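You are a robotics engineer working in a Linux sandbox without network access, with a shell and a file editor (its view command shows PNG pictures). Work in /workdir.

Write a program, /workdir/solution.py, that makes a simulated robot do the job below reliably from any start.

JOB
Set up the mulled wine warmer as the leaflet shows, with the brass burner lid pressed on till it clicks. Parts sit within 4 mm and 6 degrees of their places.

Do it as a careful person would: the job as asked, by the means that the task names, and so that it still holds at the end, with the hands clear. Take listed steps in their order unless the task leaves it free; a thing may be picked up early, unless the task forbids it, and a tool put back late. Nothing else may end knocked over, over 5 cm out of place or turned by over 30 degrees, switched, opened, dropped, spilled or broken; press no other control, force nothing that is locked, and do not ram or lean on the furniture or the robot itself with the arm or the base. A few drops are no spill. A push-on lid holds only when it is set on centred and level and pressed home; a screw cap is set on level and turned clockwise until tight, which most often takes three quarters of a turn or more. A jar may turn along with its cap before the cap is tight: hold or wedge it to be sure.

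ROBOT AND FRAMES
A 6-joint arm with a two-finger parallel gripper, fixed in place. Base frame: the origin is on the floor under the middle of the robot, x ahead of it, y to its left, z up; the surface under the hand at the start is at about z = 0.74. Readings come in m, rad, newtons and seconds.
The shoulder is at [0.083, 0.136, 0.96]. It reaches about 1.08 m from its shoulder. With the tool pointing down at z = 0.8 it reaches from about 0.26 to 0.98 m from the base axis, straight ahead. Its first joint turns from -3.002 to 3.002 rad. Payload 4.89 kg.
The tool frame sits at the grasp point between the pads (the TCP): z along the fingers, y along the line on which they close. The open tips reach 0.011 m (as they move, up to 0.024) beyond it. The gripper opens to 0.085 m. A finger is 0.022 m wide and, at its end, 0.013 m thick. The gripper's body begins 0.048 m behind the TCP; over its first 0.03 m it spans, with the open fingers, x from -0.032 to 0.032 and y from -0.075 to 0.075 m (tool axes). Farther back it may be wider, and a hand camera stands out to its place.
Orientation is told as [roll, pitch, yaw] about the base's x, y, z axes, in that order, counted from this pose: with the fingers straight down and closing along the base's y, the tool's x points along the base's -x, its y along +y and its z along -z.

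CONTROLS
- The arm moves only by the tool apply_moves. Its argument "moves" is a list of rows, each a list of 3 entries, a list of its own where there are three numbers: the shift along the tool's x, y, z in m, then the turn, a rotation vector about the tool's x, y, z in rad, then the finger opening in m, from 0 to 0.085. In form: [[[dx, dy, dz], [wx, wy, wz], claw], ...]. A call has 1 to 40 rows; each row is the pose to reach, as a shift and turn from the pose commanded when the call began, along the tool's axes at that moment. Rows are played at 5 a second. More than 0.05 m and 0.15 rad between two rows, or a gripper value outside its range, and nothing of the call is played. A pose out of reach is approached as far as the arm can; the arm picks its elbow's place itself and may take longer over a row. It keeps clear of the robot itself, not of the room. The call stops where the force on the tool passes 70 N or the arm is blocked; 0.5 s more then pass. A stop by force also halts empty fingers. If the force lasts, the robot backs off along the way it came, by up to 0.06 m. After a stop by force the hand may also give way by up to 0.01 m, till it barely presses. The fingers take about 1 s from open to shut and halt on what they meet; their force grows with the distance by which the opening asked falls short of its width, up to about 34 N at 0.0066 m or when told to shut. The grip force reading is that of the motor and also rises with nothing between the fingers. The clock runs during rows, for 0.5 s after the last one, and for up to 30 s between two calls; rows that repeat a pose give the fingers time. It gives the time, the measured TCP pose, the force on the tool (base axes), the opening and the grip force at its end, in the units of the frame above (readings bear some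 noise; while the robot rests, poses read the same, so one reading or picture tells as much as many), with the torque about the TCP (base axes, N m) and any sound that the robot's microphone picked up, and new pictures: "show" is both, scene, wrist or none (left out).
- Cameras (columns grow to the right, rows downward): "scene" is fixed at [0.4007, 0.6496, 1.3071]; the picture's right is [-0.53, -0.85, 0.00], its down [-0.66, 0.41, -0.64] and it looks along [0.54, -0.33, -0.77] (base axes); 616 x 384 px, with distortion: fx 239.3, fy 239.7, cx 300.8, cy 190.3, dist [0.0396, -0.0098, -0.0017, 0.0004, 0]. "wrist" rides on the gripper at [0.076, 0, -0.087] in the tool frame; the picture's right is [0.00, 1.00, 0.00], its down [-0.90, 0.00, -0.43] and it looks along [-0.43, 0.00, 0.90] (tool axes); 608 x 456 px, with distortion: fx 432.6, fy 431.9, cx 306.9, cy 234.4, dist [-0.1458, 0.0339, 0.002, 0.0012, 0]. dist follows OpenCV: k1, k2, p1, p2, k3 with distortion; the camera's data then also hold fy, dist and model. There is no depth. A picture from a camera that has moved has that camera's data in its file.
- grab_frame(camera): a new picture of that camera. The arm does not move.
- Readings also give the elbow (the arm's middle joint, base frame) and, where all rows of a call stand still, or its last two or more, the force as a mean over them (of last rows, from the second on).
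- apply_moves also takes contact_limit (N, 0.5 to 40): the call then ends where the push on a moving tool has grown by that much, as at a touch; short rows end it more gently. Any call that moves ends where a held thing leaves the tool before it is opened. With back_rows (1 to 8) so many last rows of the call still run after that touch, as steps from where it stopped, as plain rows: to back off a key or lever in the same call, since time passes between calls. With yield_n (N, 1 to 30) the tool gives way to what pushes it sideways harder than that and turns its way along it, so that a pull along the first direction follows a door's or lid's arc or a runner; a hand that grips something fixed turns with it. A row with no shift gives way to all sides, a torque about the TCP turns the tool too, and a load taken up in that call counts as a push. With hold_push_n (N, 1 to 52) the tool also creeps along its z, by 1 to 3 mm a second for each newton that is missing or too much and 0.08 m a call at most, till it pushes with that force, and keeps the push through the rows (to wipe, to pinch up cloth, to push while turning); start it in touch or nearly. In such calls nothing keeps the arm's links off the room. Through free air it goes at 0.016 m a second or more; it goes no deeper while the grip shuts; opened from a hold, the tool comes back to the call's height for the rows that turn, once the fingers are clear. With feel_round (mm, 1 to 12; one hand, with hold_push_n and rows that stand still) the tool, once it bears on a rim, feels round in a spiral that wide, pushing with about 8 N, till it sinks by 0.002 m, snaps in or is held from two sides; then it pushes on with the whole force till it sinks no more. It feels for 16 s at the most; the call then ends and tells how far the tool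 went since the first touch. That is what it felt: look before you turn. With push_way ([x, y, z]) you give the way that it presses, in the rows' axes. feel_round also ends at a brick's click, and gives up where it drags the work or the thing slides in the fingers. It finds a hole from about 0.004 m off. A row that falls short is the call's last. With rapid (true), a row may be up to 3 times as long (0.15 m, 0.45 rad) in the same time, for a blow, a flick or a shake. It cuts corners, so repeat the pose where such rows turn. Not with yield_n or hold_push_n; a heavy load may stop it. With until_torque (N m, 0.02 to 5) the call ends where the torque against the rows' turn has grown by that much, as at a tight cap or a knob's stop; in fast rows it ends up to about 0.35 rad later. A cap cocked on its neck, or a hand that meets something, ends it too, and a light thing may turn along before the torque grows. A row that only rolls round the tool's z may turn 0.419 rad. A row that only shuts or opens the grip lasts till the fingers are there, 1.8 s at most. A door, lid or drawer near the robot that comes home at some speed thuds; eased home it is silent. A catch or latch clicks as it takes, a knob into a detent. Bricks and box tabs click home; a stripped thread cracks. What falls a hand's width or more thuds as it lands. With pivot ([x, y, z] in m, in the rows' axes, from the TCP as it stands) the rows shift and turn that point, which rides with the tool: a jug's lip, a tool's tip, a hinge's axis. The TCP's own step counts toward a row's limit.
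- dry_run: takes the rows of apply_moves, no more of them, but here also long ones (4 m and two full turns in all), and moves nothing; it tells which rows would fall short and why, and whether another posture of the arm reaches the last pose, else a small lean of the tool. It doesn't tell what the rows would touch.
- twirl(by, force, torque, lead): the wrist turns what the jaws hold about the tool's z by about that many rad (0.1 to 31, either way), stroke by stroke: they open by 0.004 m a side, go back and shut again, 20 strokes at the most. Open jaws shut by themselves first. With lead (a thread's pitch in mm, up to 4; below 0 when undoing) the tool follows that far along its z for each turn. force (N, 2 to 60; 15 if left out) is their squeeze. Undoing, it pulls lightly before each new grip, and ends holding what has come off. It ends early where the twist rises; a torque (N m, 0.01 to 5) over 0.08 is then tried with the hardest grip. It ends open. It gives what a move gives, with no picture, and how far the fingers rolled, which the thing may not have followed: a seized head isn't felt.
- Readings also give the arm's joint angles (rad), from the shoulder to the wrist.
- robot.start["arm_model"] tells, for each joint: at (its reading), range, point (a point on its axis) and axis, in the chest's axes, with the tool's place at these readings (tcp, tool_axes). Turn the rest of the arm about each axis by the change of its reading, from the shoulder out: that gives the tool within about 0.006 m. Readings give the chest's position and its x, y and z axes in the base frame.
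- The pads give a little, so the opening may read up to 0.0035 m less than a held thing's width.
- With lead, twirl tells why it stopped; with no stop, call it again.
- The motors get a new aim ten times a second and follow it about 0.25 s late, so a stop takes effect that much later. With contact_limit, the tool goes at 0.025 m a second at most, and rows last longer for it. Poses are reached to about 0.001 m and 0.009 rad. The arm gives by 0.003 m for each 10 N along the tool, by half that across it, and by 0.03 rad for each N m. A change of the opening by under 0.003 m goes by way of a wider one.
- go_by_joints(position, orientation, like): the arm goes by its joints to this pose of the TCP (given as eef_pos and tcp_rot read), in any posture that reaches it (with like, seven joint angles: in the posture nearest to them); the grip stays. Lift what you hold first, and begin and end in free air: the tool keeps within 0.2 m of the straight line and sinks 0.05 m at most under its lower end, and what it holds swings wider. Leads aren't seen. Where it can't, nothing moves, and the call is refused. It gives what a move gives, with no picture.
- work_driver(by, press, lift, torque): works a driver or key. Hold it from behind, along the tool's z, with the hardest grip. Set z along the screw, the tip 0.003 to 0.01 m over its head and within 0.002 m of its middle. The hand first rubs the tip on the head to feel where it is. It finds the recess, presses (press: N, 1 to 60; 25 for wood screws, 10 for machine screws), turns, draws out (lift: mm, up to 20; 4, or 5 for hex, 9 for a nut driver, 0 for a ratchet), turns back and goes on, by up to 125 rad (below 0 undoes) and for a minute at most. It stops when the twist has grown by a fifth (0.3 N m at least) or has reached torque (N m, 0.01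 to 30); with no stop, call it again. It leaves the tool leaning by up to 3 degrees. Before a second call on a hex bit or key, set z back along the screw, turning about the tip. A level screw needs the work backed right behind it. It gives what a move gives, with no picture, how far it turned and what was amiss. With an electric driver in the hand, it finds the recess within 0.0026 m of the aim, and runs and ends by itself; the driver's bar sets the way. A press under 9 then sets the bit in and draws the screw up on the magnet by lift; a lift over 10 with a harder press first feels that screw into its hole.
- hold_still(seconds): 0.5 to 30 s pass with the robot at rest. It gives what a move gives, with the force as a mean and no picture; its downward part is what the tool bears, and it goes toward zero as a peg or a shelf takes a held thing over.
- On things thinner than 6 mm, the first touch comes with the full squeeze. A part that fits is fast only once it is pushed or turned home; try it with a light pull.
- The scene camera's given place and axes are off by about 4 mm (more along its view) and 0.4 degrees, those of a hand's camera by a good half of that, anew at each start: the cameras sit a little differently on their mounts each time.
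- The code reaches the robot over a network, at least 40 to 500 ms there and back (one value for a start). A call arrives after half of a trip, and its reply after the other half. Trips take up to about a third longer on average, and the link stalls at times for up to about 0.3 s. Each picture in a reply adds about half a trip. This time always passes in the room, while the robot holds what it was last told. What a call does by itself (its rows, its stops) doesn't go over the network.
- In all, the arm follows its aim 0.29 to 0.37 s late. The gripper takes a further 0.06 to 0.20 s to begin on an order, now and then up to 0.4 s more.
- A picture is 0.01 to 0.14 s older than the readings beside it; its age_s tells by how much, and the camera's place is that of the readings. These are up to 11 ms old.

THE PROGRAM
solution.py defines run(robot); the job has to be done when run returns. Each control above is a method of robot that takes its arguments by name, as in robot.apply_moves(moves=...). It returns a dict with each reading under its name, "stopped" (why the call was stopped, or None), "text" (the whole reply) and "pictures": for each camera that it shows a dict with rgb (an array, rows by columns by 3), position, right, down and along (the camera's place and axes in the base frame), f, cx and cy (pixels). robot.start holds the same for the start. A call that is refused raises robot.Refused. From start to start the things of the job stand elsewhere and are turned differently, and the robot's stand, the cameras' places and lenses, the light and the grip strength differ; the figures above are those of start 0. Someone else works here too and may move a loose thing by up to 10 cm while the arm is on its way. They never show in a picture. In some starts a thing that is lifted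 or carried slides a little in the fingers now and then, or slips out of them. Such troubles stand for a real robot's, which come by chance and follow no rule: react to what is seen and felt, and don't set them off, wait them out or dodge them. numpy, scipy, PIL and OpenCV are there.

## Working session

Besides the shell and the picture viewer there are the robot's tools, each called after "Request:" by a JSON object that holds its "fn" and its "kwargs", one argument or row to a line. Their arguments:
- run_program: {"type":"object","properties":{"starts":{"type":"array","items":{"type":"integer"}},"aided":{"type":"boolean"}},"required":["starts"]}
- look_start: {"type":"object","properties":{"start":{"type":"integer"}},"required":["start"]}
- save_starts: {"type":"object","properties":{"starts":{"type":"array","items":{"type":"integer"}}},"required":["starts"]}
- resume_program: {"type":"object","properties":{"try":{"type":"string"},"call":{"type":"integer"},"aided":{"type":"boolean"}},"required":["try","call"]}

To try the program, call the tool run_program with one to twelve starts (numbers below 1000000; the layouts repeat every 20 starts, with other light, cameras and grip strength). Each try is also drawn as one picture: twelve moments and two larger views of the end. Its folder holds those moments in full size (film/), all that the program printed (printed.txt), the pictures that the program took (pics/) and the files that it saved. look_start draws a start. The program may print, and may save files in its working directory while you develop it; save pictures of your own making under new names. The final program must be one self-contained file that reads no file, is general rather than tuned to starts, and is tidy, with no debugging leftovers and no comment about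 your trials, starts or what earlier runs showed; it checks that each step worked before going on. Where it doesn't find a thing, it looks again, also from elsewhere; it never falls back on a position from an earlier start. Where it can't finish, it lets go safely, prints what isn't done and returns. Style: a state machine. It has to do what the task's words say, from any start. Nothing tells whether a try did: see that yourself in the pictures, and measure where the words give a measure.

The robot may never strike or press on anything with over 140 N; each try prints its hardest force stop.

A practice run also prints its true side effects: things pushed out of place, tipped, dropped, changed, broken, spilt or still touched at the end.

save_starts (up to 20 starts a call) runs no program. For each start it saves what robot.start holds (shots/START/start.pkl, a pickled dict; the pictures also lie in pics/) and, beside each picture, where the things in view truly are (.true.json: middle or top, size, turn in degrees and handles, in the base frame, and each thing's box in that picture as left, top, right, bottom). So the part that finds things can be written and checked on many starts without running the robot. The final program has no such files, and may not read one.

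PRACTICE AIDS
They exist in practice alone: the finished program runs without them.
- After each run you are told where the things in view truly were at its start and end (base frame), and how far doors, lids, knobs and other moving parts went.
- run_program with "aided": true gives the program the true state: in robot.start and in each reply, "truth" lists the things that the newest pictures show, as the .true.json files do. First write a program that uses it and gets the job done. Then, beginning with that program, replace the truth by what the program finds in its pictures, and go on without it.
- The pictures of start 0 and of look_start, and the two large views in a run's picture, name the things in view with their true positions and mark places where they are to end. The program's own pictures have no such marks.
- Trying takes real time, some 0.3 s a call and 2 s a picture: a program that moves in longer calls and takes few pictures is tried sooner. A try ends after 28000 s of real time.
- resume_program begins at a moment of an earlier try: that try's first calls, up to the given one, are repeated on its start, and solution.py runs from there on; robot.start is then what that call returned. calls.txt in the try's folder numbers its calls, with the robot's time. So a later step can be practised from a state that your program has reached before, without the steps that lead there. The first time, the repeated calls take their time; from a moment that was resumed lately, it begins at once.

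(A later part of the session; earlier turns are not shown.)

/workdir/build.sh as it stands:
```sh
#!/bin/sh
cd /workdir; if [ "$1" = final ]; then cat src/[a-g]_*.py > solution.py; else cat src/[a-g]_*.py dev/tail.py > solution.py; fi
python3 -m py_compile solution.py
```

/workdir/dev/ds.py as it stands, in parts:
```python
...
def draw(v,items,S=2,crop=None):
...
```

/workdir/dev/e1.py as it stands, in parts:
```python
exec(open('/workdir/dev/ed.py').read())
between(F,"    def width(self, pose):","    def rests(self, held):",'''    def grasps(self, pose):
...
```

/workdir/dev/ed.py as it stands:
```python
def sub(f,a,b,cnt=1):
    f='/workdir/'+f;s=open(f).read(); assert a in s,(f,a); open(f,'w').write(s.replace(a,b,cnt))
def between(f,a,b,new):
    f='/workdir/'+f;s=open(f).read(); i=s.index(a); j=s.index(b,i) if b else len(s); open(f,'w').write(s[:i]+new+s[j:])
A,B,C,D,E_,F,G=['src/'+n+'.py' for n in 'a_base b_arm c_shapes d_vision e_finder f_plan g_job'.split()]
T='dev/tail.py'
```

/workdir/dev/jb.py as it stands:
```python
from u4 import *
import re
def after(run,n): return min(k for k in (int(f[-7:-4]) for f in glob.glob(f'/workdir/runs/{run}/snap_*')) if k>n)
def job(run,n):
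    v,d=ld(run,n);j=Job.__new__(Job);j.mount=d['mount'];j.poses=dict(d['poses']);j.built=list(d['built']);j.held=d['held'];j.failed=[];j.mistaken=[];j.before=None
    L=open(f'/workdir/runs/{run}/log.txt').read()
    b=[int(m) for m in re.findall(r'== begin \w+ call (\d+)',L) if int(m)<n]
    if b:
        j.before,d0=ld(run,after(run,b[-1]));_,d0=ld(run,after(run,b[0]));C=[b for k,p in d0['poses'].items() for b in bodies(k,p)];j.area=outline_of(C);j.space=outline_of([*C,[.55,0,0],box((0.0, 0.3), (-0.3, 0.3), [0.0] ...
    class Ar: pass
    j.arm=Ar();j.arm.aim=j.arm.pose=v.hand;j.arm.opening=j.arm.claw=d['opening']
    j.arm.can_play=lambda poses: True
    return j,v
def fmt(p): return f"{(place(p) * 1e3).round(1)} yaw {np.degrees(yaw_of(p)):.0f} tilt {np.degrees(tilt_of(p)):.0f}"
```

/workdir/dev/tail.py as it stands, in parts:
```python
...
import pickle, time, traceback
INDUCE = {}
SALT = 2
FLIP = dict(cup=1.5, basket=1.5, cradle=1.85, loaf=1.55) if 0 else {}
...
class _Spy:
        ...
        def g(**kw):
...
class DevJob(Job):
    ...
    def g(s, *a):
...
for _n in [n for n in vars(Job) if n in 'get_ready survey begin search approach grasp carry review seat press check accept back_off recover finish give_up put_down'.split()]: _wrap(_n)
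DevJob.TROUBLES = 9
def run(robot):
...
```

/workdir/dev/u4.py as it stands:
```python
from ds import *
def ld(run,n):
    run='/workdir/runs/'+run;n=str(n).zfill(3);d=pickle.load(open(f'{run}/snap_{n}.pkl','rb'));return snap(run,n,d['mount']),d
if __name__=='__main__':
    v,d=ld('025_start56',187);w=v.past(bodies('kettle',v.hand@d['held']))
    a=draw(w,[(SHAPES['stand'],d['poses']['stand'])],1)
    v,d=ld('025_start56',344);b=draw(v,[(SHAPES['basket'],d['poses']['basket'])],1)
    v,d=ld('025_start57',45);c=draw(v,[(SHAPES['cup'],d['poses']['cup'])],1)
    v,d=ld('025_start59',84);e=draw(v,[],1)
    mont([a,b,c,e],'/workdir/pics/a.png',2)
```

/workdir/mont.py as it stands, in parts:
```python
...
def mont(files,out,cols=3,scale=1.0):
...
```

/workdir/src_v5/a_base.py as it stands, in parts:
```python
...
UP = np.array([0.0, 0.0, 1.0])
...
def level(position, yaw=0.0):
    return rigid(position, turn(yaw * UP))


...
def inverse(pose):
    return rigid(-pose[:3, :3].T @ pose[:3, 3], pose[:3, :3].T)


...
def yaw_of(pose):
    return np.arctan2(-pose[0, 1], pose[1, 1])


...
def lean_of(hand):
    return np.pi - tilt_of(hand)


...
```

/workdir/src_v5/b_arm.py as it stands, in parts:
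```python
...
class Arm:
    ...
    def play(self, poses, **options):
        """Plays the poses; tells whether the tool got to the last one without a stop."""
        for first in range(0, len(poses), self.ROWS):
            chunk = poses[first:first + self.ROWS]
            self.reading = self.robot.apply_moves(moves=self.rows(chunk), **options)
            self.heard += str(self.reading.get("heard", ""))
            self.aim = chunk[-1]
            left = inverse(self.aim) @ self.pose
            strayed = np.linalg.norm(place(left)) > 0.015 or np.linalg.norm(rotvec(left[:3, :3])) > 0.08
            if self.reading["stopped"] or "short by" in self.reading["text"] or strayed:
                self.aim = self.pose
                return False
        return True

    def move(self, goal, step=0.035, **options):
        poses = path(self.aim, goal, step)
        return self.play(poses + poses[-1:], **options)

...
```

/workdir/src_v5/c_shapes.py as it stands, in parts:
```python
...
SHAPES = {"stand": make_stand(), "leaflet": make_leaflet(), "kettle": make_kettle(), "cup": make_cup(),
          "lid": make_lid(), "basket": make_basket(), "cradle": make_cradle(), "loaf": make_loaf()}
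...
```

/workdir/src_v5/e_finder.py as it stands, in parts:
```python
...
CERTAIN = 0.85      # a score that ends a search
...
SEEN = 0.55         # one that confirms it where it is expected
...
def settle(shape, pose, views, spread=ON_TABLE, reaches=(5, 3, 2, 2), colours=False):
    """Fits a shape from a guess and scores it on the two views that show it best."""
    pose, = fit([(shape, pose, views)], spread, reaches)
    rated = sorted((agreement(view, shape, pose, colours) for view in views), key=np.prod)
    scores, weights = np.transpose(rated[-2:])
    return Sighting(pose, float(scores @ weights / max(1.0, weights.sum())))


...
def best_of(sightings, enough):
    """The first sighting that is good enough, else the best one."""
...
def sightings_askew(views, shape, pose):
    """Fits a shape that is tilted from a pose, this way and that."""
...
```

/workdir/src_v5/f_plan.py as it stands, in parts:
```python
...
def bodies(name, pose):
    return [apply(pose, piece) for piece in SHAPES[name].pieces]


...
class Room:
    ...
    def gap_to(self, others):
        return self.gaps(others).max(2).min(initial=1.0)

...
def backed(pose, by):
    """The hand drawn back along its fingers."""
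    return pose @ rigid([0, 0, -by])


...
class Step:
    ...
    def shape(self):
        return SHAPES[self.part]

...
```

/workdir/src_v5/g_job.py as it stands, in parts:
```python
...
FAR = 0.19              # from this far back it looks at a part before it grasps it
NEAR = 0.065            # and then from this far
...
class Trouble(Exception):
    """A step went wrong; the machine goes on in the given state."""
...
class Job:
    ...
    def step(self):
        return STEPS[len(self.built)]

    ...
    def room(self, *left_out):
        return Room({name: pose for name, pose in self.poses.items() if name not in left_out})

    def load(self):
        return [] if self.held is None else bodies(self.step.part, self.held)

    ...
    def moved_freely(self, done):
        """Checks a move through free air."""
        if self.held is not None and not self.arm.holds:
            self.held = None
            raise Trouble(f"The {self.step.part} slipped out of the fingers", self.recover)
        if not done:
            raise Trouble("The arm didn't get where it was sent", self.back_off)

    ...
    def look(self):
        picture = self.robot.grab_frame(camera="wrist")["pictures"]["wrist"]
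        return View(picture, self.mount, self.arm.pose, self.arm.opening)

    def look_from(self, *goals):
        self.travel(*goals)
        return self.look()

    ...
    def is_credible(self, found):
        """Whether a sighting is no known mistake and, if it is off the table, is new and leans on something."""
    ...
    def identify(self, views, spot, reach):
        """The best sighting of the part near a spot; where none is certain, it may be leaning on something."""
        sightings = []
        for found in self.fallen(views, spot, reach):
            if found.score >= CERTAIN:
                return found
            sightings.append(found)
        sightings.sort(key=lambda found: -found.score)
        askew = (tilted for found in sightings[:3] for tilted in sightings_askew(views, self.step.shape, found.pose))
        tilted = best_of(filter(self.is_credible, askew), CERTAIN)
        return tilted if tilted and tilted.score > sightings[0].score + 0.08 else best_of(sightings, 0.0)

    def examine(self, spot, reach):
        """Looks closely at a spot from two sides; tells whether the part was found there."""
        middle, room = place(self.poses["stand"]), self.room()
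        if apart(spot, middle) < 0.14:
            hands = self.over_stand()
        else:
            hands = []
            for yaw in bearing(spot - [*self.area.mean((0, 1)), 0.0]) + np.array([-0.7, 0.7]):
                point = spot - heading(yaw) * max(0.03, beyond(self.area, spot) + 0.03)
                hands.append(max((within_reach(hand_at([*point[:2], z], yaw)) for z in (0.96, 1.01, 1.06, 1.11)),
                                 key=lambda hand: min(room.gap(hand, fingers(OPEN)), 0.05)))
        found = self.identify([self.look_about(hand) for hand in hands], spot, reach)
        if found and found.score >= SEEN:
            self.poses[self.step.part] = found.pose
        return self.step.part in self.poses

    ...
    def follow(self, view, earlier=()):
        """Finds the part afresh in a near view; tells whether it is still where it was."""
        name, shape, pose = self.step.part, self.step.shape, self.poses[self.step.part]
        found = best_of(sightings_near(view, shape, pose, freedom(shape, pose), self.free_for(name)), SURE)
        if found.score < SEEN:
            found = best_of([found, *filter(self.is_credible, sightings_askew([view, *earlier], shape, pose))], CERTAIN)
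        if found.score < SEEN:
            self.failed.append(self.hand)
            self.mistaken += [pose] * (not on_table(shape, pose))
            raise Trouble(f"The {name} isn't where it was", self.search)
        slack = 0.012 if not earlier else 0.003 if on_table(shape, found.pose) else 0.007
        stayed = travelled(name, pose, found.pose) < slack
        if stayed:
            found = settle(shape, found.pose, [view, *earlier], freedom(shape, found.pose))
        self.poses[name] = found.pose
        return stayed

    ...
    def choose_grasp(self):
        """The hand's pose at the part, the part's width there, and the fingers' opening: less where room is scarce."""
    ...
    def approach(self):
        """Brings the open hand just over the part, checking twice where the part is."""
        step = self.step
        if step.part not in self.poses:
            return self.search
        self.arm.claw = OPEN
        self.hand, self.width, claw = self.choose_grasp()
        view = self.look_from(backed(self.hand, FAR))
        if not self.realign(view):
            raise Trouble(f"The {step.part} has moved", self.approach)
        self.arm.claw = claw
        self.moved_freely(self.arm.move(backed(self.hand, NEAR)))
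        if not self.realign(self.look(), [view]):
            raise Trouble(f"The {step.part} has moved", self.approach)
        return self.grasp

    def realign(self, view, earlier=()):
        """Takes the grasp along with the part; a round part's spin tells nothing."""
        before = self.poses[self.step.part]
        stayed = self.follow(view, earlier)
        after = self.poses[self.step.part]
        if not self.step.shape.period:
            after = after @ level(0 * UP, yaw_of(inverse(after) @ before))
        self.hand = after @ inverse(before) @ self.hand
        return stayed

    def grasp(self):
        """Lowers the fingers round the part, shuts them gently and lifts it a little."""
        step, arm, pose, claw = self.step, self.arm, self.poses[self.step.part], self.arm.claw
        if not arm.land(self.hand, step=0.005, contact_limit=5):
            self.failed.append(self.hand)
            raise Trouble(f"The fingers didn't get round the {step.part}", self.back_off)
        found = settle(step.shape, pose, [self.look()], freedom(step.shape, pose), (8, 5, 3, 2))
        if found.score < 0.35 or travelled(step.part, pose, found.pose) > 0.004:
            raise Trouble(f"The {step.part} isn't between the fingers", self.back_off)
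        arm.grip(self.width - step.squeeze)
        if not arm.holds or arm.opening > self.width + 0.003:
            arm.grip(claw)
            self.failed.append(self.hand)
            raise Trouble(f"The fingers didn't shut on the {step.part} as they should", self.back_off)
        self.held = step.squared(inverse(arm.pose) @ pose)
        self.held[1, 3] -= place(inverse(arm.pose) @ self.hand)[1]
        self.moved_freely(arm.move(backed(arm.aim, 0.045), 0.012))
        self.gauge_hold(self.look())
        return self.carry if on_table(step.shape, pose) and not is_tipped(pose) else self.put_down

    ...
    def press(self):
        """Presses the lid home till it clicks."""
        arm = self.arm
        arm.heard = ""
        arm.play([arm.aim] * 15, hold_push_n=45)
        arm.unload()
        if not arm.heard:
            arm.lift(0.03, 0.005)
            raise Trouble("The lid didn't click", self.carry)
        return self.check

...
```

View /workdir/runs/039_start406/film.png

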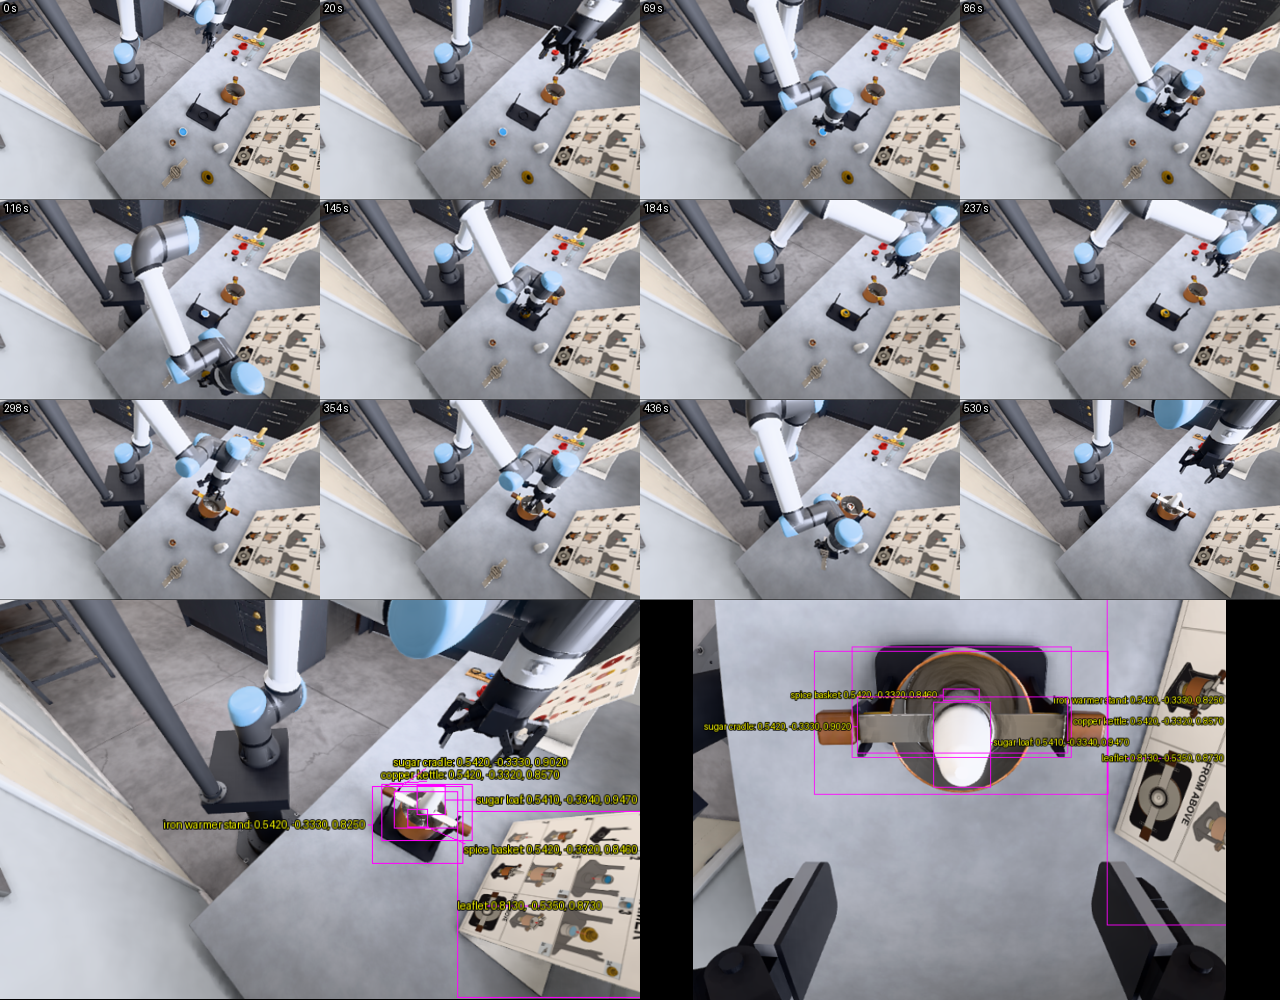

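```bash
cd /workdir; python3 - <<'E'
import pickle,glob
d=pickle.load(open(sorted(glob.glob('/workdir/shots/*/start.pkl'))[0],'rb')); print([k for k in d])
E
grep -h -o "HEARD [a-zA-Z ,]*" runs/0[23]*/log.txt | sort | uniq -c; grep -h -B1 "HEARD snap" runs/03[78]*/log.txt | grep HEARD | cut -c1-150 | head -4
python3 - <<'E'
exec(open('/workdir/dev/ed.py').read())
sub(B,'''self.heard += str(self.reading.get("heard", ""))''','''self.heard += self.reading.get("heard") or ""''')
sub(G,'''        if not arm.heard:
''','''        if not any(sound in arm.heard for sound in ("snap", "click")):
''')
sub(T,'INDUCE = {}','INDUCE = dict(cup=1, lid=1, kettle=1, basket=1, cradle=1, loaf=1)')
sub(T,'SALT = 2','SALT = 3')
sub(T,'DevJob.TROUBLES = 9','DevJob.TROUBLES = 12')
E
./build.sh; cat dev/dr.py | head -20
```

```text
['stopped', 'text', 'time', 'eef_pos', 'tcp_rot', 'ft_force', 'ft_torque', 'opening', 'grip_force', 'joint angles', 'elbow', 'chest position', 'chest axes', 'pictures', 'arm_model']
     79 HEARD snap 
     50 HEARD thud 
   #90 apply_moves n=15 {'hold_push_n': 45} t=147.3 p=[0.5279, 0.1481, 0.8115] r=[-0.002, -0.003, 0.803] F=[-7.16, 0.1, 38.59] op=0.0309 g=41.9   HEAR
   #112 apply_moves n=15 {'hold_push_n': 45} t=203.7 p=[0.6763, 0.2025, 0.8114] r=[0.005, -0.009, -0.693] F=[-5.94, -0.26, 37.77] op=0.0321 g=41.4   H
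   #86 apply_moves n=15 {'hold_push_n': 45} t=162.5 p=[0.4608, -0.3158, 0.8116] r=[-0.002, -0.003, -0.435] F=[-3.51, 5.64, 37.81] op=0.031 g=35.3   HE
   #100 apply_moves n=15 {'hold_push_n': 45} t=165.6 p=[0.7815, -0.1067, 0.8114] r=[0.002, -0.007, -0.498] F=[-5.9, 1.26, 36.98] op=0.0315 g=21.1   HE
import sys,re,glob
for run in sorted(glob.glob('/workdir/runs/'+sys.argv[1]+'_*')):
    L=open(run+'/log.txt').read().split('\n');print('#',run.split('_')[-1]);line=None
    for l in L:
        m=re.match(r' +INDUCED (\w+) \[(.*?)\].*from stand (\d+)',l)
        if m or ('slipped out' in l):
            if line: print(line)
            line=f"  {m[1]} z{float(m[2].split()[2])-740:.0f} d{m[3]}" if m else '  REAL '+l.split()[3]
        elif line:
            if 'LANDED' in l: line+=' ->'+re.sub(r'.*foot',' foot',l)
            elif l.startswith('!!') and 'induced' not in l: line+=' ['+re.sub(r'^(The \w+|There is) ','',l[11:])[:22]+']'
            elif 'NOTE' in l: line+=' {'+l.split('[')[0].split()[-1]+' moved}'
            elif l.startswith('== accept'): print(line,'OK');line=None
            elif l.startswith('== give_up'): print(line,'FAILED');line=None
        elif l.startswith('!!'): print('  ',l)
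        elif 'Traceback' in l or 'Error' in l: print(l)
    if line: print(line,'...')
```

Request:
{"fn": "run_program", "kwargs": {
  "starts": [410,411,412,414,416,417,418,419],
  "aided": true
}}

```text
start 410: the program ran to its end; ended at 1443 s after 640 calls; force stops 0; side effects: ww cradle was dropped, not set down; ww sugar was dropped, not set down; picture: runs/040_start410/film.png
truly, at the start (base frame, m): iron warmer stand middle [0.481, -0.387, 0.825], turned 129.0 degrees; fuel cup middle [0.349, -0.563, 0.757], turned 142.0 degrees; copper kettle middle [0.739, -0.286, 0.784], turned -142.0 degrees; spice basket middle [0.489, -0.581, 0.769], turned 64.0 degrees; sugar cradle middle [0.253, -0.521, 0.748], turned 46.0 degrees; sugar loaf middle [0.619, -0.522, 0.791], turned -16.0 degrees; brass burner lid middle [0.286, -0.688, 0.751], turned 9.0 degrees
truly, at the end (base frame, m): iron warmer stand middle [0.481, -0.387, 0.825], turned 129.0 degrees; copper kettle middle [0.481, -0.387, 0.857], turned 129.0 degrees; spice basket middle [0.481, -0.387, 0.846], turned -173.0 degrees; sugar cradle middle [0.481, -0.387, 0.902], turned 128.0 degrees; sugar loaf middle [0.481, -0.387, 0.947], turned 162.0 degrees
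The cup slipped (induced).
The cup was set down for a new hold.
The cup slipped out of the fingers.
The lid slipped out of the fingers.
The lid slipped (induced).
The kettle slipped (induced).
The basket slipped (induced).
The basket slipped out of the fingers.
The basket was set down for a new hold.
The fingers didn't get round the cradle.
The cradle has moved.
The cradle slipped (induced).
The loaf slipped (induced).
The loaf was set down for a new hold.
The mulled wine warmer is set up.

start 411: the program ran to its end; ended at 1423 s after 778 calls; force stops 0; side effects: none; picture: runs/040_start411/film.png
truly, at the start (base frame, m): iron warmer stand middle [0.501, -0.247, 0.825], turned 154.0 degrees; fuel cup middle [0.709, -0.247, 0.757], turned 58.0 degrees; copper kettle middle [0.778, -0.076, 0.784], turned -2.0 degrees; spice basket middle [0.406, -0.375, 0.769], turned 105.0 degrees; sugar cradle middle [0.44, -0.617, 0.748], turned -106.0 degrees; sugar loaf middle [0.543, -0.48, 0.791], turned -33.0 degrees; brass burner lid middle [0.672, -0.343, 0.751], turned -91.0 degrees
truly, at the end (base frame, m): iron warmer stand middle [0.501, -0.247, 0.825], turned 154.0 degrees; copper kettle middle [0.499, -0.246, 0.857], turned -26.0 degrees; spice basket middle [0.498, -0.246, 0.846], turned -95.0 degrees; sugar cradle middle [0.499, -0.246, 0.902], turned -26.0 degrees; sugar loaf middle [0.5, -0.247, 0.947], turned 108.0 degrees
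The cup slipped (induced).
The cup isn't between the fingers.
The cup has moved.
The lid slipped (induced).
The kettle slipped (induced).
The basket slipped (induced).
The basket slipped out of the fingers.
The basket was set down for a new hold.
The basket slipped out of the fingers.
The basket was set down for a new hold.
The cradle slipped (induced).
The cradle slipped out of the fingers.
The loaf slipped (induced).
The loaf was set down for a new hold.
The loaf was set down for a new hold.
The mulled wine warmer is set up.

start 412: the program ran to its end; ended at 968 s after 485 calls; force stops 0; side effects: none; picture: runs/040_start412/film.png
truly, at the start (base frame, m): iron warmer stand middle [0.596, 0.26, 0.825], turned -87.0 degrees; fuel cup middle [0.532, -0.082, 0.757], turned -64.0 degrees; copper kettle middle [0.55, 0.494, 0.784], turned 9.0 degrees; spice basket middle [0.646, -0.128, 0.769], turned -76.0 degrees; sugar cradle middle [0.44, 0.084, 0.748], turned -179.0 degrees; sugar loaf middle [0.636, 0.064, 0.791], turned 166.0 degrees; brass burner lid middle [0.472, 0.193, 0.751], turned 39.0 degrees
truly, at the end (base frame, m): iron warmer stand middle [0.596, 0.26, 0.825], turned -87.0 degrees; fuel cup middle [0.595, 0.259, 0.767], turned 13.0 degrees; copper kettle middle [0.595, 0.26, 0.857], turned -86.0 degrees; spice basket middle [0.595, 0.26, 0.846], turned -15.0 degrees; sugar cradle middle [0.597, 0.259, 0.902], turned -87.0 degrees; sugar loaf middle [0.596, 0.259, 0.947], turned 108.0 degrees; leaflet middle [0.93, 0.202, 0.873], turned -88.0 degrees
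The cup slipped (induced).
The lid isn't between the fingers.
The lid has moved.
The lid slipped (induced).
The kettle slipped (induced).
The basket slipped (induced).
The cradle slipped (induced).
The cradle was set down for a new hold.
The loaf slipped (induced).
The loaf was set down for a new hold.
The loaf slipped out of the fingers.
The mulled wine warmer is set up.

start 414: the program ran to its end; ended at 1434 s after 769 calls; force stops 0; side effects: none; picture: runs/040_start414/film.png
truly, at the start (base frame, m): iron warmer stand middle [0.47, -0.342, 0.825], turned 133.0 degrees; fuel cup middle [0.278, -0.586, 0.757], turned -168.0 degrees; copper kettle middle [0.69, -0.204, 0.784], turned 145.0 degrees; spice basket middle [0.432, -0.703, 0.769], turned 139.0 degrees; sugar cradle middle [0.449, -0.566, 0.748], turned -31.0 degrees; sugar loaf middle [0.337, -0.731, 0.791], turned 37.0 degrees; brass burner lid middle [0.556, -0.804, 0.751], turned 24.0 degrees
truly, at the end (base frame, m): iron warmer stand middle [0.47, -0.342, 0.825], turned 134.0 degrees; copper kettle middle [0.47, -0.343, 0.857], turned 134.0 degrees; spice basket middle [0.469, -0.344, 0.846], turned 117.0 degrees; sugar cradle middle [0.469, -0.341, 0.902], turned -47.0 degrees; sugar loaf middle [0.469, -0.341, 0.947], turned -160.0 degrees
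The cup slipped out of the fingers.
The cup has moved.
The cup slipped (induced).
The cup was set down for a new hold.
The lid needs another hold.
The lid slipped out of the fingers.
The lid slipped (induced).
The lid was set down for a new hold.
The kettle slipped (induced).
The kettle was set down for a new hold.
The basket slipped (induced).
The cradle slipped (induced).
The cradle slipped out of the fingers.
The loaf slipped out of the fingers.
The loaf slipped out of the fingers.
The loaf slipped (induced).
The loaf slipped out of the fingers.
The loaf was set down for a new hold.
The loaf was set down for a new hold.
The mulled wine warmer is set up.

start 416: the program ran to its end; ended at 194 s after 128 calls; force stops 0; side effects: none; picture: runs/040_start416/film.png
truly, at the start (base frame, m): iron warmer stand middle [0.531, 0.23, 0.825], turned -59.0 degrees; fuel cup middle [0.469, 0.064, 0.757], turned -118.0 degrees; copper kettle middle [0.691, 0.563, 0.784], turned 101.0 degrees; spice basket middle [0.698, 0.074, 0.769], turned 72.0 degrees; sugar cradle middle [0.696, 0.227, 0.748], turned -80.0 degrees; sugar loaf middle [0.445, -0.048, 0.791], turned 106.0 degrees; brass burner lid middle [0.615, -0.101, 0.751], turned 36.0 degrees; brass stop sleeve middle [0.415, 0.865, 0.751], turned -90.0 degrees
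truly, at the end (base frame, m): iron warmer stand middle [0.531, 0.23, 0.825], turned -59.0 degrees; fuel cup middle [0.471, 0.187, 0.763], turned -144.0 degrees; copper kettle middle [0.691, 0.563, 0.784], turned 101.0 degrees; spice basket middle [0.698, 0.074, 0.769], turned 72.0 degrees; sugar cradle middle [0.696, 0.227, 0.748], turned -80.0 degrees; sugar loaf middle [0.445, -0.048, 0.791], turned 106.0 degrees; brass burner lid middle [0.615, -0.101, 0.751], turned 36.0 degrees
The cup slipped (induced).
The cup has moved.
The cup has moved.
The cup has moved.
The cup has moved.
The cup has moved.
The cup has moved.
The cup has moved.
The cup has moved.
The cup has moved.
The cup has moved.
The cup has moved.
The cup has moved.
Not done: the fuel cup in the stand's ring; the burner lid pressed onto the cup; the kettle in the forks; the spice basket in the kettle's ring; the sugar cradle across the kettle; the sugar loaf in the cradle.

start 417: the program ran to its end; ended at 1128 s after 584 calls; force stops 0; side effects: none; picture: runs/040_start417/film.png
truly, at the start (base frame, m): iron warmer stand middle [0.541, 0.097, 0.825], turned -140.0 degrees; fuel cup middle [0.735, 0.014, 0.757], turned -89.0 degrees; copper kettle middle [0.663, 0.419, 0.784], turned -163.0 degrees; spice basket middle [0.607, -0.166, 0.769], turned 119.0 degrees; sugar cradle middle [0.72, -0.332, 0.748], turned -44.0 degrees; sugar loaf middle [0.77, -0.074, 0.791], turned 14.0 degrees; brass burner lid middle [0.482, -0.077, 0.751], turned 71.0 degrees; leaflet middle [0.917, 0.147, 0.873], turned -91.0 degrees
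truly, at the end (base frame, m): iron warmer stand middle [0.541, 0.097, 0.825], turned -140.0 degrees; fuel cup middle [0.541, 0.098, 0.767], turned -10.0 degrees; copper kettle middle [0.54, 0.097, 0.857], turned -140.0 degrees; spice basket middle [0.54, 0.098, 0.846], turned 81.0 degrees; sugar cradle middle [0.541, 0.097, 0.902], turned 39.0 degrees; sugar loaf middle [0.541, 0.097, 0.947], turned 24.0 degrees
The cup slipped (induced).
The lid slipped out of the fingers.
The lid slipped (induced).
The kettle slipped (induced).
The basket slipped (induced).
The basket has moved.
The basket slipped out of the fingers.
The basket was set down for a new hold.
The basket was set down for a new hold.
The cradle slipped (induced).
The cradle slipped out of the fingers.
The loaf slipped out of the fingers.
The loaf slipped (induced).
The mulled wine warmer is set up.

start 418: the program ran to its end; ended at 1876 s after 810 calls; force stops 0; side effects: none; picture: runs/040_start418/film.png
truly, at the start (base frame, m): iron warmer stand middle [0.345, -0.419, 0.825], turned 151.0 degrees; fuel cup middle [0.457, -0.612, 0.757], turned 2.0 degrees; copper kettle middle [0.66, -0.259, 0.784], turned -67.0 degrees; spice basket middle [0.193, -0.664, 0.769], turned 160.0 degrees; sugar cradle middle [0.534, -0.489, 0.748], turned -129.0 degrees; sugar loaf middle [0.287, -0.795, 0.791], turned -106.0 degrees; brass burner lid middle [0.325, -0.613, 0.751], turned 174.0 degrees; palm knob middle [0.88, 0.11, 0.757], turned -45.0 degrees; brass stop sleeve middle [0.834, 0.177, 0.751], turned -135.0 degrees; plunger middle [0.94, 0.042, 0.789], turned -135.0 degrees
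truly, at the end (base frame, m): iron warmer stand middle [0.345, -0.419, 0.825], turned 151.0 degrees; copper kettle middle [0.346, -0.42, 0.857], turned -29.0 degrees; spice basket middle [0.345, -0.421, 0.846], turned 48.0 degrees; sugar cradle middle [0.345, -0.418, 0.902], turned 151.0 degrees; sugar loaf middle [0.345, -0.418, 0.947], turned -84.0 degrees
The cup slipped (induced).
The cup was set down for a new hold.
The lid slipped out of the fingers.
The lid slipped (induced).
The lid was set down for a new hold.
The kettle slipped (induced).
The kettle was set down for a new hold.
The basket slipped (induced).
The basket was set down for a new hold.
The basket was set down for a new hold.
The cradle slipped (induced).
The cradle was set down for a new hold.
The loaf slipped (induced).
The loaf wasn't found.
The loaf was set down for a new hold.
The mulled wine warmer is set up.

start 419: the program ran to its end; ended at 883 s after 508 calls; force stops 0; side effects: none; picture: runs/040_start419/film.png
truly, at the start (base frame, m): iron warmer stand middle [0.498, 0.246, 0.825], turned -145.0 degrees; fuel cup middle [0.703, 0.32, 0.757], turned -131.0 degrees; copper kettle middle [0.579, 0.481, 0.784], turned -13.0 degrees; spice basket middle [0.621, 0.03, 0.769], turned 156.0 degrees; sugar cradle middle [0.647, -0.107, 0.748], turned 85.0 degrees; sugar loaf middle [0.707, 0.171, 0.791], turned 141.0 degrees; brass burner lid middle [0.698, 0.088, 0.751], turned -74.0 degrees
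truly, at the end (base frame, m): iron warmer stand middle [0.461, 0.171, 0.825], turned -146.0 degrees; copper kettle middle [0.461, 0.171, 0.857], turned 34.0 degrees; spice basket middle [0.461, 0.171, 0.846], turned 143.0 degrees; sugar cradle middle [0.461, 0.171, 0.902], turned -146.0 degrees; sugar loaf middle [0.462, 0.172, 0.947], turned 123.0 degrees
The cup slipped (induced).
The lid slipped (induced).
The lid was set down for a new hold.
The lid slipped out of the fingers.
The kettle slipped (induced).
The basket slipped (induced).
The cradle slipped (induced).
The loaf slipped (induced).
The mulled wine warmer is set up.
```

```bash
cd /workdir; python3 dev/dr.py 040 | cut -c1-170 | grep -v "tilt 0 OK" | head -60; grep -E "TROUBLE|LANDED|FOUND|GRASP|FOLLOW|look$" runs/040_start416/log.txt | tail -42 | head -26 | cut -c1-170
```

```text
# start410
  cup z78 d0 -> foot 0.76 tilt 0 [was set down for a new]
  REAL lid -> foot 0.74 tilt 0
  basket z185 d97 -> foot 0.74 tilt 0
  REAL basket -> foot 0.732 tilt 90 [was set down for a new] OK
   !! TROUBLE The fingers didn't get round the cradle
   !! TROUBLE The cradle has moved
  loaf z188 d94 -> foot 0.732 tilt 94 [was set down for a new] OK
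# start411
  cup z61 d184 -> foot 0.74 tilt 0 [isn't between the fing] [has moved] OK
  basket z94 d159 -> foot 0.734 tilt 90
  REAL basket -> foot 0.732 tilt 90 [was set down for a new]
  REAL basket -> foot 0.734 tilt 90 [was set down for a new] OK
  cradle z68 d244 -> foot 0.74 tilt 0
  loaf z190 d26 -> foot 0.726 tilt 94 [was set down for a new] [was set down for a new] OK
# start412
   !! TROUBLE The lid isn't between the fingers
   !! TROUBLE The lid has moved
  cradle z195 d0 -> foot 0.887 tilt 11 [was set down for a new] OK
  loaf z195 d1 -> foot 0.894 tilt 76 [was set down for a new]
# start414
  REAL cup -> foot 0.74 tilt 0 [has moved]
  cup z78 d0 -> foot 0.76 tilt 0 [was set down for a new] OK
   !! TROUBLE The lid needs another hold
  REAL lid -> foot 0.74 tilt 0
  lid z25 d216 -> foot 0.74 tilt 4 [was set down for a new] OK
  kettle z190 d0 -> foot 0.802 tilt 12 [was set down for a new] OK
  cradle z92 d167 -> foot 0.74 tilt 0
  REAL loaf -> foot 0.74 tilt 0
  REAL loaf -> foot 0.74 tilt 0
  loaf z136 d133 -> foot 0.727 tilt 94
  REAL loaf -> foot 0.726 tilt 94 [was set down for a new] [was set down for a new] OK
# start416
  cup z118 d28 -> foot 0.739 tilt 19 [has moved] [has moved] [has moved] [has moved] [has moved] [has moved] [has moved] [has moved] [has moved] [has moved] [has moved] [
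# start417
  REAL lid -> foot 0.74 tilt 0
  basket z86 d168 -> foot 0.732 tilt 90 [has moved]
  REAL basket -> foot 0.732 tilt 90 [was set down for a new] [was set down for a new] OK
  cradle z25 d215 -> foot 0.74 tilt 0
  REAL loaf -> foot 0.74 tilt 0
# start418
  cup z78 d28 -> foot 0.75 tilt 0 [was set down for a new] OK
  REAL lid -> foot 0.74 tilt 0
  lid z77 d29 -> foot 0.742 tilt 43 [was set down for a new] OK
  kettle z96 d108 -> foot 0.738 tilt 8 [was set down for a new] OK
  basket z131 d136 -> foot 0.732 tilt 90 [was set down for a new] [was set down for a new] OK
  cradle z190 d131 -> foot 0.74 tilt 180 [was set down for a new] OK
  loaf z190 d27 -> foot 0.883 tilt 37 [wasn't found] [was set down for a new] OK
# start419
  lid z69 d0 -> foot 0.779 tilt 0 [was set down for a new]
   GRASP cup lean 0.00 roll 0.00 width 47.8 claw 71.8
   #89 look
   FOLLOW cup True [469.1 184.2 740. ] yaw 1.2 tilt 0.0  TRUE [0.471, 0.187] foot 0.739 yaw -144.0 tilt 19
   #91 look
   FOLLOW cup False [472.2 185.  740. ] yaw 1.7 tilt 0.0  TRUE [0.471, 0.187] foot 0.739 yaw -144.0 tilt 19
!! TROUBLE The cup has moved
   GRASP cup lean 0.00 roll 0.00 width 47.8 claw 71.8
   #95 look
   FOLLOW cup True [469.2 184.2 740. ] yaw 5.8 tilt 0.0  TRUE [0.471, 0.187] foot 0.739 yaw -144.0 tilt 19
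   #97 look
   FOLLOW cup False [472.7 184.9 740. ] yaw 2.8 tilt 0.0  TRUE [0.471, 0.187] foot 0.739 yaw -144.0 tilt 19
!! TROUBLE The cup has moved
   GRASP cup lean 0.00 roll 0.00 width 47.8 claw 71.8
   #101 look
   FOLLOW cup True [469.3 184.2 740. ] yaw 3.7 tilt 0.0  TRUE [0.471, 0.187] foot 0.739 yaw -144.0 tilt 19
   #103 look
   FOLLOW cup False [472.8 185.  740. ] yaw 10.0 tilt 0.0  TRUE [0.471, 0.187] foot 0.739 yaw -144.0 tilt 19
!! TROUBLE The cup has moved
   GRASP cup lean 0.00 roll 0.00 width 47.8 claw 71.8
   #107 look
   FOLLOW cup True [469.4 184.7 740. ] yaw 10.9 tilt 0.0  TRUE [0.471, 0.187] foot 0.739 yaw -144.0 tilt 19
   #109 look
   FOLLOW cup False [472.8 185.8 740. ] yaw 3.0 tilt 0.0  TRUE [0.471, 0.187] foot 0.739 yaw -144.0 tilt 19
!! TROUBLE The cup has moved
   GRASP cup lean 0.00 roll 0.00 width 47.8 claw 71.8
   #113 look
```

```bash
cd /workdir; grep -B8 "FOUND cup" runs/040_start416/log.txt | cut -c1-100 | tail -6; awk '/#89 look/,/#95 look/' runs/040_start416/log.txt | grep settle | cut -c1-100;  cd dev; cat > w1.py <<'E'
from jb import *
j,v=job('040_start416',91); v0,_=ld('040_start416',89)
sh=SHAPES['cup']; pose=j.poses['cup']
up=settle(sh,pose,[v,v0]); print('upright',up.score,fmt(up.pose), j.room('cup').gap_to(bodies('cup',up.pose)))
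t=time.time()
for views in ([v0],[v,v0]):
    r=sorted(sightings_askew(views,sh,pose),key=lambda f:-f.score)[:3]
    for f in r: print(len(views),'%.2f'%f.score,fmt(f.pose),j.is_credible(f))
print(time.time()-t)
mont([draw(v0,[(sh,up.pose)],3,40),draw(v,[(sh,up.pose)],2,40),draw(v,[(sh,r[0].pose)],2,40)],'/workdir/pics/a.png',3)
E
python3 w1.py; cd ..; grep -E "INDUCED (cradle|loaf)" -A3 runs/040_start410/log.txt | cut -c1-200 | grep -E "INDUCED|HEARD"; grep -h -E "INDUCED" runs/040*/log.txt | awk '{print $2, $5}' | tr -d ']' | sort -k2 -n | tail -12 | tr '\n' ';'
```

```text
   #46 look
   #48 apply_moves n=21  t=87.7 p=[0.5287, 0.228, 1.0901] r=[0.004, -0.004, -1.461] F=[0.21, 0.19, -
   #49 look
      settle cup 1 0.98 [467.6 184.3 740. ] yaw 5.9 tilt 0.0
      settle cup 2 0.87 [467.6 184.3 740. ] yaw 9.3 tilt 0.0
   FOUND cup [467.6 184.3 740. ] yaw 9.3 tilt 0.0  TRUE [0.471, 0.187] foot 0.739 yaw -144.0 tilt 19
      settle cup 1 0.51 [471.9 185.5 740. ] yaw -11.3 tilt 0.0
      settle cup 1 0.69 [469.1 184.2 740. ] yaw 1.1 tilt 0.0
      settle cup 1 0.69 [469.1 184.2 740. ] yaw 1.2 tilt 0.0
      settle cup 1 0.42 [469.3 184.2 740. ] yaw -6.0 tilt 0.0
      settle cup 1 0.59 [472.2 185.  740. ] yaw 1.7 tilt 0.0
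upright 0.5600857138633728 [469.2 184.2 740. ] yaw -0 tilt 0 -0.008955615569932851
1 0.99 [474.9 186.9 744.2] yaw -3 tilt 14 True
1 0.99 [476.  186.6 744.6] yaw 4 tilt 16 True
1 0.99 [477.5 186.3 744.8] yaw 4 tilt 19 True
2 0.97 [476.7 189.2 746.3] yaw 5 tilt 20 True
2 0.97 [476.7 189.3 746.3] yaw 1 tilt 19 True
2 0.58 [474.1 182.  742.3] yaw -15 tilt 9 True
2.632643938064575
   INDUCED cradle [ 420.9 -447.1  913. ] yaw 128.7 tilt 0.0 from stand 85
   INDUCED loaf [ 570.5 -417.3  928.2] yaw 106.2 tilt 0.0 from stand 94
lid 809.;loaf 809.9;basket 825.8;cup 837.5;basket 848.;cup 857.6;cradle 871.8;kettle 895.5;basket 913.;cradle 935.;loaf 935.;loaf 935.;
```

```bash
cd /workdir; awk '/INDUCED cradle/,0' runs/040_start410/log.txt | grep -E "INDUCED|LANDED|FOUND|HEARD|ASIDE|TROUBLE|CHECKED|HELD|contact_limit': 3.5|== check" | sed -E 's/apply_moves n=[0-9]+ //; s/STOP.*/STOP/' | cut -c1-175; echo; grep -h -E "INDUCED" -A2 runs/040*/log.txt | grep -c HEARD; for s in 410 418 411 414; do echo $s; grep -B2 -E "INDUCED (cradle|loaf|basket)" runs/040_start$s/log.txt | grep -E "apply_moves|INDUCED" | sed -E 's/apply_moves n=[0-9]+ //' | cut -c1-160 | tail -6; done
```

```text
   INDUCED cradle [ 420.9 -447.1  913. ] yaw 128.7 tilt 0.0 from stand 85
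!! TROUBLE The cradle slipped (induced)
   LANDED cradle [0.408, -0.46, 0.748] foot 0.74 tilt 0
   FOUND cradle [ 407.8 -461.3  740. ] yaw -35.4 tilt 0.0  TRUE [0.408, -0.46] foot 0.74 yaw 145.0 tilt 0
   HELD cradle same [ 7.7 -0.1 26. ] world [ 388.8 -457.9  780.9] yaw -35.4 tilt 0.1  TRUE [0.389, -0.457] foot 0.781 yaw 145.0 tilt 0
   HELD cradle same [ 7.7 -0.1 26. ] world [ 480.4 -386.6  935. ] yaw -51.0 tilt 0.2  TRUE [0.481, -0.387] foot 0.935 yaw 129.0 tilt 0
   HELD cradle same [ 7.7 -0.1 26. ] world [ 480.7 -387.1  918.8] yaw -50.9 tilt 0.2  TRUE [0.481, -0.387] foot 0.918 yaw 129.0 tilt 0
   #528 {'contact_limit': 3.5} t=1191.6 p=[0.4767, -0.3857, 0.9198] r=[0.004, -0.45, -0.367] F=[1.6, -0.1, -0.4] op=0.0542 g=21.9  STOP
== check cradle call 528 cpu 230
   CHECKED cradle [ 480.3 -387.4  893. ] yaw -51.6 tilt 0.0  TRUE [0.481, -0.387] foot 0.893 yaw 128.0 tilt 0
   HELD loaf same [-0.1 -0.1 62.8] world [ 619.  -522.   784.8] yaw 168.4 tilt 0.0  TRUE [0.619, -0.522] foot 0.785 yaw -16.0 tilt 0
   HELD loaf NEW [-0.1 -0.1 65.9] world [ 600.6 -427.3  932. ] yaw 106.4 tilt 0.1  TRUE [0.601, -0.427] foot 0.932 yaw -80.0 tilt 0
   #553  t=1241.4 p=[0.5116, -0.3985, 0.9953] r=[0.0, 0.003, -1.04] F=[-0.75, -0.14, 0.02] op=0.0482 g=0.0   HEARD thud 
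   INDUCED loaf [ 570.5 -417.3  928.2] yaw 106.2 tilt 0.0 from stand 94
!! TROUBLE The loaf slipped (induced)
   LANDED loaf [0.675, -0.407, 0.76] foot 0.732 tilt 94
   FOUND loaf [ 625.5 -417.5  763.1] yaw 11.3 tilt 93.4  TRUE [0.675, -0.407] foot 0.732 yaw -78.0 tilt 94
   HELD loaf same [33.2 -0.1 33.2] world [ 651.5 -411.2  799.1] yaw 11.7 tilt 93.4  TRUE [0.702, -0.401] foot 0.768 yaw -78.0 tilt 94
   HELD loaf same [33.2 -0.1 33.2] world [ 729.7 -386.6  779.9] yaw -89.9 tilt 0.2  TRUE [0.73, -0.387] foot 0.78 yaw 175.0 tilt 0
   #597 {'contact_limit': 3.5} t=1337.8 p=[0.731, -0.3792, 0.7859] r=[0.002, -0.97, -1.571] F=[0.1, -0.3, -0.5] op=0.0429 g=10.2  STOP
   ASIDE loaf [ 730.9 -387.1  740. ] yaw -90.0 tilt 0.0
!! TROUBLE The loaf was set down for a new hold
   FOUND loaf [ 731.  -388.4  740. ] yaw -0.4 tilt 0.0  TRUE [0.731, -0.388] foot 0.74 yaw 175.0 tilt 0
   HELD loaf same [ 0.1 -0.  62.7] world [ 730.6 -388.6  785.4] yaw 134.5 tilt 0.0  TRUE [0.731, -0.389] foot 0.785 yaw 175.0 tilt 0
   HELD loaf same [ 0.1 -0.  62.7] world [ 561.4 -388.2  934.7] yaw 121.2 tilt 0.3  TRUE [0.562, -0.389] foot 0.934 yaw 162.0 tilt 0
   HELD loaf same [ 0.1 -0.  62.7] world [ 481.2 -387.8  917.9] yaw 121.2 tilt 0.3  TRUE [0.481, -0.388] foot 0.918 yaw 162.0 tilt 0
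   #634 {'contact_limit': 3.5} t=1430.6 p=[0.4811, -0.3875, 0.959] r=[-0.002, 0.009, -1.026] F=[0.2, 1.0, 0.2] op=0.0409 g=21.2  STOP
== check loaf call 634 cpu 268
   CHECKED loaf [ 481.2 -387.3  896. ] yaw 118.3 tilt 0.0  TRUE [0.481, -0.387] foot 0.896 yaw 162.0 tilt 0

0
410
   #337  t=721.9 p=[0.4836, -0.4198, 0.9894] r=[0.002, -0.005, -0.965] F=[-0.07, 0.54, -0.15] op=0.0464 g=0.1   HEARD thud 
   INDUCED basket [ 484.4 -483.7  925.1] yaw 7.2 tilt 0.0 from stand 97
   #480  t=1089.5 p=[0.4611, -0.4073, 0.9549] r=[0.0, -0.004, -0.641] F=[0.36, 0.68, 0.09] op=0.0611 g=0.2   HEARD thud 
   INDUCED cradle [ 420.9 -447.1  913. ] yaw 128.7 tilt 0.0 from stand 85
   #553  t=1241.4 p=[0.5116, -0.3985, 0.9953] r=[0.0, 0.003, -1.04] F=[-0.75, -0.14, 0.02] op=0.0482 g=0.0   HEARD thud 
   INDUCED loaf [ 570.5 -417.3  928.2] yaw 106.2 tilt 0.0 from stand 94
418
   #375  t=681.9 p=[0.2968, -0.5014, 0.9768] r=[0.002, -0.002, -1.396] F=[0.51, 0.46, 0.09] op=0.0472 g=0.0   HEARD thud 
   INDUCED basket [ 274.4 -534.9  870.7] yaw 39.2 tilt 0.1 from stand 136
   #513  t=1041.5 p=[0.4494, -0.4485, 0.9549] r=[-0.002, -0.007, -1.522] F=[-0.24, 0.03, -0.26] op=0.0613 g=0.1   HEARD thud 
   INDUCED cradle [ 470.1 -458.7  930. ] yaw 93.8 tilt 0.2 from stand 131
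   #608  t=1265.9 p=[0.3462, -0.4183, 0.9983] r=[-0.002, -0.004, -1.288] F=[0.03, 0.98, -0.2] op=0.0485 g=0.0    
   INDUCED loaf [ 346.4 -446.   930.3] yaw -163.7 tilt 0.0 from stand 27
411
   #270  t=446.7 p=[0.4231, -0.3512, 0.9673] r=[0.0, 0.002, -0.99] F=[-0.17, 0.4, 0.29] op=0.0471 g=0.1    
   INDUCED basket [ 405.3 -374.5  833.6] yaw 60.8 tilt 0.4 from stand 159
   #517  t=948.9 p=[0.4543, -0.4292, 0.8686] r=[0.001, 0.002, -0.965] F=[-0.17, 0.65, 0.28] op=0.0615 g=0.1    
   INDUCED cradle [ 448.7 -485.1  807.9] yaw 109.9 tilt 0.1 from stand 244
   #660  t=1181.3 p=[0.4983, -0.2442, 0.9943] r=[0.002, -0.009, -0.789] F=[-0.36, 0.41, -0.16] op=0.0477 g=0.1   HEARD thud 
   INDUCED loaf [ 504.3 -271.3  930.3] yaw -73.2 tilt 0.0 from stand 26
414
   #425  t=788.1 p=[0.4688, -0.3435, 0.9151] r=[0.004, 0.0, -1.007] F=[0.03, 0.19, 0.13] op=0.0456 g=0.0    
   INDUCED basket [ 470.3 -342.9  848. ] yaw 58.6 tilt 0.0 from stand 1
   #457  t=852.5 p=[0.4366, -0.4687, 0.9299] r=[-0.005, 0.004, -0.728] F=[-0.53, 0.89, 0.36] op=0.0621 g=0.0    
   INDUCED cradle [ 441.3 -506.3  831.6] yaw -37.3 tilt 0.1 from stand 167
   #629  t=1163.8 p=[0.4417, -0.4275, 0.9919] r=[-0.002, 0.003, -1.063] F=[0.19, 0.51, -0.12] op=0.048 g=0.0   HEARD thud 
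   INDUCED loaf [ 428.2 -467.9  876.3] yaw 25.6 tilt 0.1 from stand 133
```

```bash
cd /workdir; grep -c "HEARD thud" runs/026*/log.txt runs/03[78]*/log.txt | grep -v ":0" | tr '\n' ' '; python3 - <<'E'
exec(open('/workdir/dev/ed.py').read())
sub(G,'''        if found.score < SEEN:
            found = best_of([found, *filter(self.is_credible, sightings_askew([view, *earlier], shape, pose))], CERTAIN)
''','''        may_lean = self.room(name).gap_to(bodies(name, found.pose)) < 0.003
        if found.score < (CERTAIN if may_lean else SEEN):
            found = self.or_askew(found, [view, *earlier], [pose])
''')
between(G,'''        askew = (tilted for found in sightings[:3]''','''    def examine(''','''        return self.or_askew(sightings[0], views, [found.pose for found in sightings[:3]]) if sightings else None

    def or_askew(self, found, views, poses):
        """A sighting or, where that fits clearly better, the part tilted from one of these poses."""
        askew = (tilted for pose in poses for tilted in sightings_askew(views, self.step.shape, pose))
        tilted = best_of(filter(self.is_credible, askew), CERTAIN)
        return tilted if tilted and tilted.score > found.score + 0.08 else found

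''')
between(G,'''        view = self.look_from(backed(self.hand, FAR))''','''    def grasp(self):''','''        view = self.look_from(backed(self.hand, FAR))
        self.realign(view)
        self.arm.claw = claw
        self.moved_freely(self.arm.move(backed(self.hand, NEAR)))
        self.realign(self.look(), [view])
        return self.grasp

    def realign(self, view, earlier=()):
        """Takes the grasp along with the part, if that is nearly where it was; a round part's spin tells nothing."""
        name, before = self.step.part, self.poses[self.step.part]
        if not self.follow(view, earlier):
            self.failed += [self.hand] * (self.troubles > 1)
            raise Trouble(f"The {name} has moved", self.approach)
        after = self.poses[name]
        if not self.step.shape.period:
            after = after @ level(0 * UP, yaw_of(inverse(after) @ before))
        self.hand = after @ inverse(before) @ self.hand

''')
E
./build.sh; cd dev; cat > w1.py <<'E'
from jb import *
for n,e in ((89,()),(91,(89,))):
    j,v=job('040_start416',n); print(fmt(j.poses['cup']), j.follow(v,[ld('040_start416',k)[0] for k in e]), fmt(j.poses['cup']))
print([ (round(lean_of(g[0]),2),g[1:]) for g in [j.choose_grasp()]])
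E
python3 w1.py; cd ..; awk '/INDUCED loaf/,0' runs/040_start418/log.txt | grep -E "INDUCED|LANDED|FOUND|TROUBLE|GRASP|== " | cut -c1-150 | head -14; awk '/INDUCED loaf/,/wasn.t found/' runs/040_start418/log.txt | grep settle | sort -k4 -n -r | head -8
```

```text
[472.9 185.5 740. ] yaw 0 tilt 0 True [476.8 187.7 745.5] yaw 7 tilt 18
[469.1 184.2 740. ] yaw 1 tilt 0 False [476.7 189.3 746.3] yaw 1 tilt 19
[(np.float64(0.34), (0.0478, 0.0718))]
   INDUCED loaf [ 346.4 -446.   930.3] yaw -163.7 tilt 0.0 from stand 27
!! TROUBLE The loaf slipped (induced)
== recover loaf call 609 cpu 439
== search loaf call 611 cpu 439
   LANDED loaf [0.348, -0.449, 0.939] foot 0.883 tilt 37
!! TROUBLE The loaf wasn't found
== search loaf call 677 cpu 608
   FOUND loaf [ 349.7 -482.   897.3] yaw 62.4 tilt 42.6  TRUE [0.348, -0.449] foot 0.883 yaw -75.0 tilt 37
== approach loaf call 743 cpu 748
   GRASP loaf lean 0.60 roll -0.14 width 40.5 claw 64.5
== grasp loaf call 749 cpu 749
== put_down loaf call 754 cpu 750
!! TROUBLE The loaf was set down for a new hold
== search loaf call 764 cpu 752
      settle loaf 1 0.68 [ 327.6 -441.5  749.7] yaw 1.2 tilt 4.5
      settle loaf 1 0.67 [ 46.  226.  763.1] yaw -4.4 tilt 93.4
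      settle loaf 1 0.66 [ 898.6 -373.4  763.1] yaw -131.5 tilt 93.4
      settle loaf 1 0.66 [ 45.8 225.7 763.1] yaw -3.7 tilt 93.4
      settle loaf 1 0.66 [ 45.7 226.  763.1] yaw -4.3 tilt 93.4
      settle loaf 1 0.64 [313.3 207.1 763.1] yaw -30.6 tilt 93.4
      settle loaf 1 0.64 [313.3 207.1 763.1] yaw -30.6 tilt 93.4
      settle loaf 1 0.61 [ 899.2 -372.6  763.1] yaw -131.5 tilt 93.4
```

```bash
cd /workdir; python3 - <<'E'
exec(open('/workdir/dev/ed.py').read())
sub(G,'''            self.failed += [self.hand] * (self.troubles > 1)
''','''            if self.troubles > 1:
                self.failed.append(self.hand)
''')
E
./build.sh
```

```text
(no output)
```

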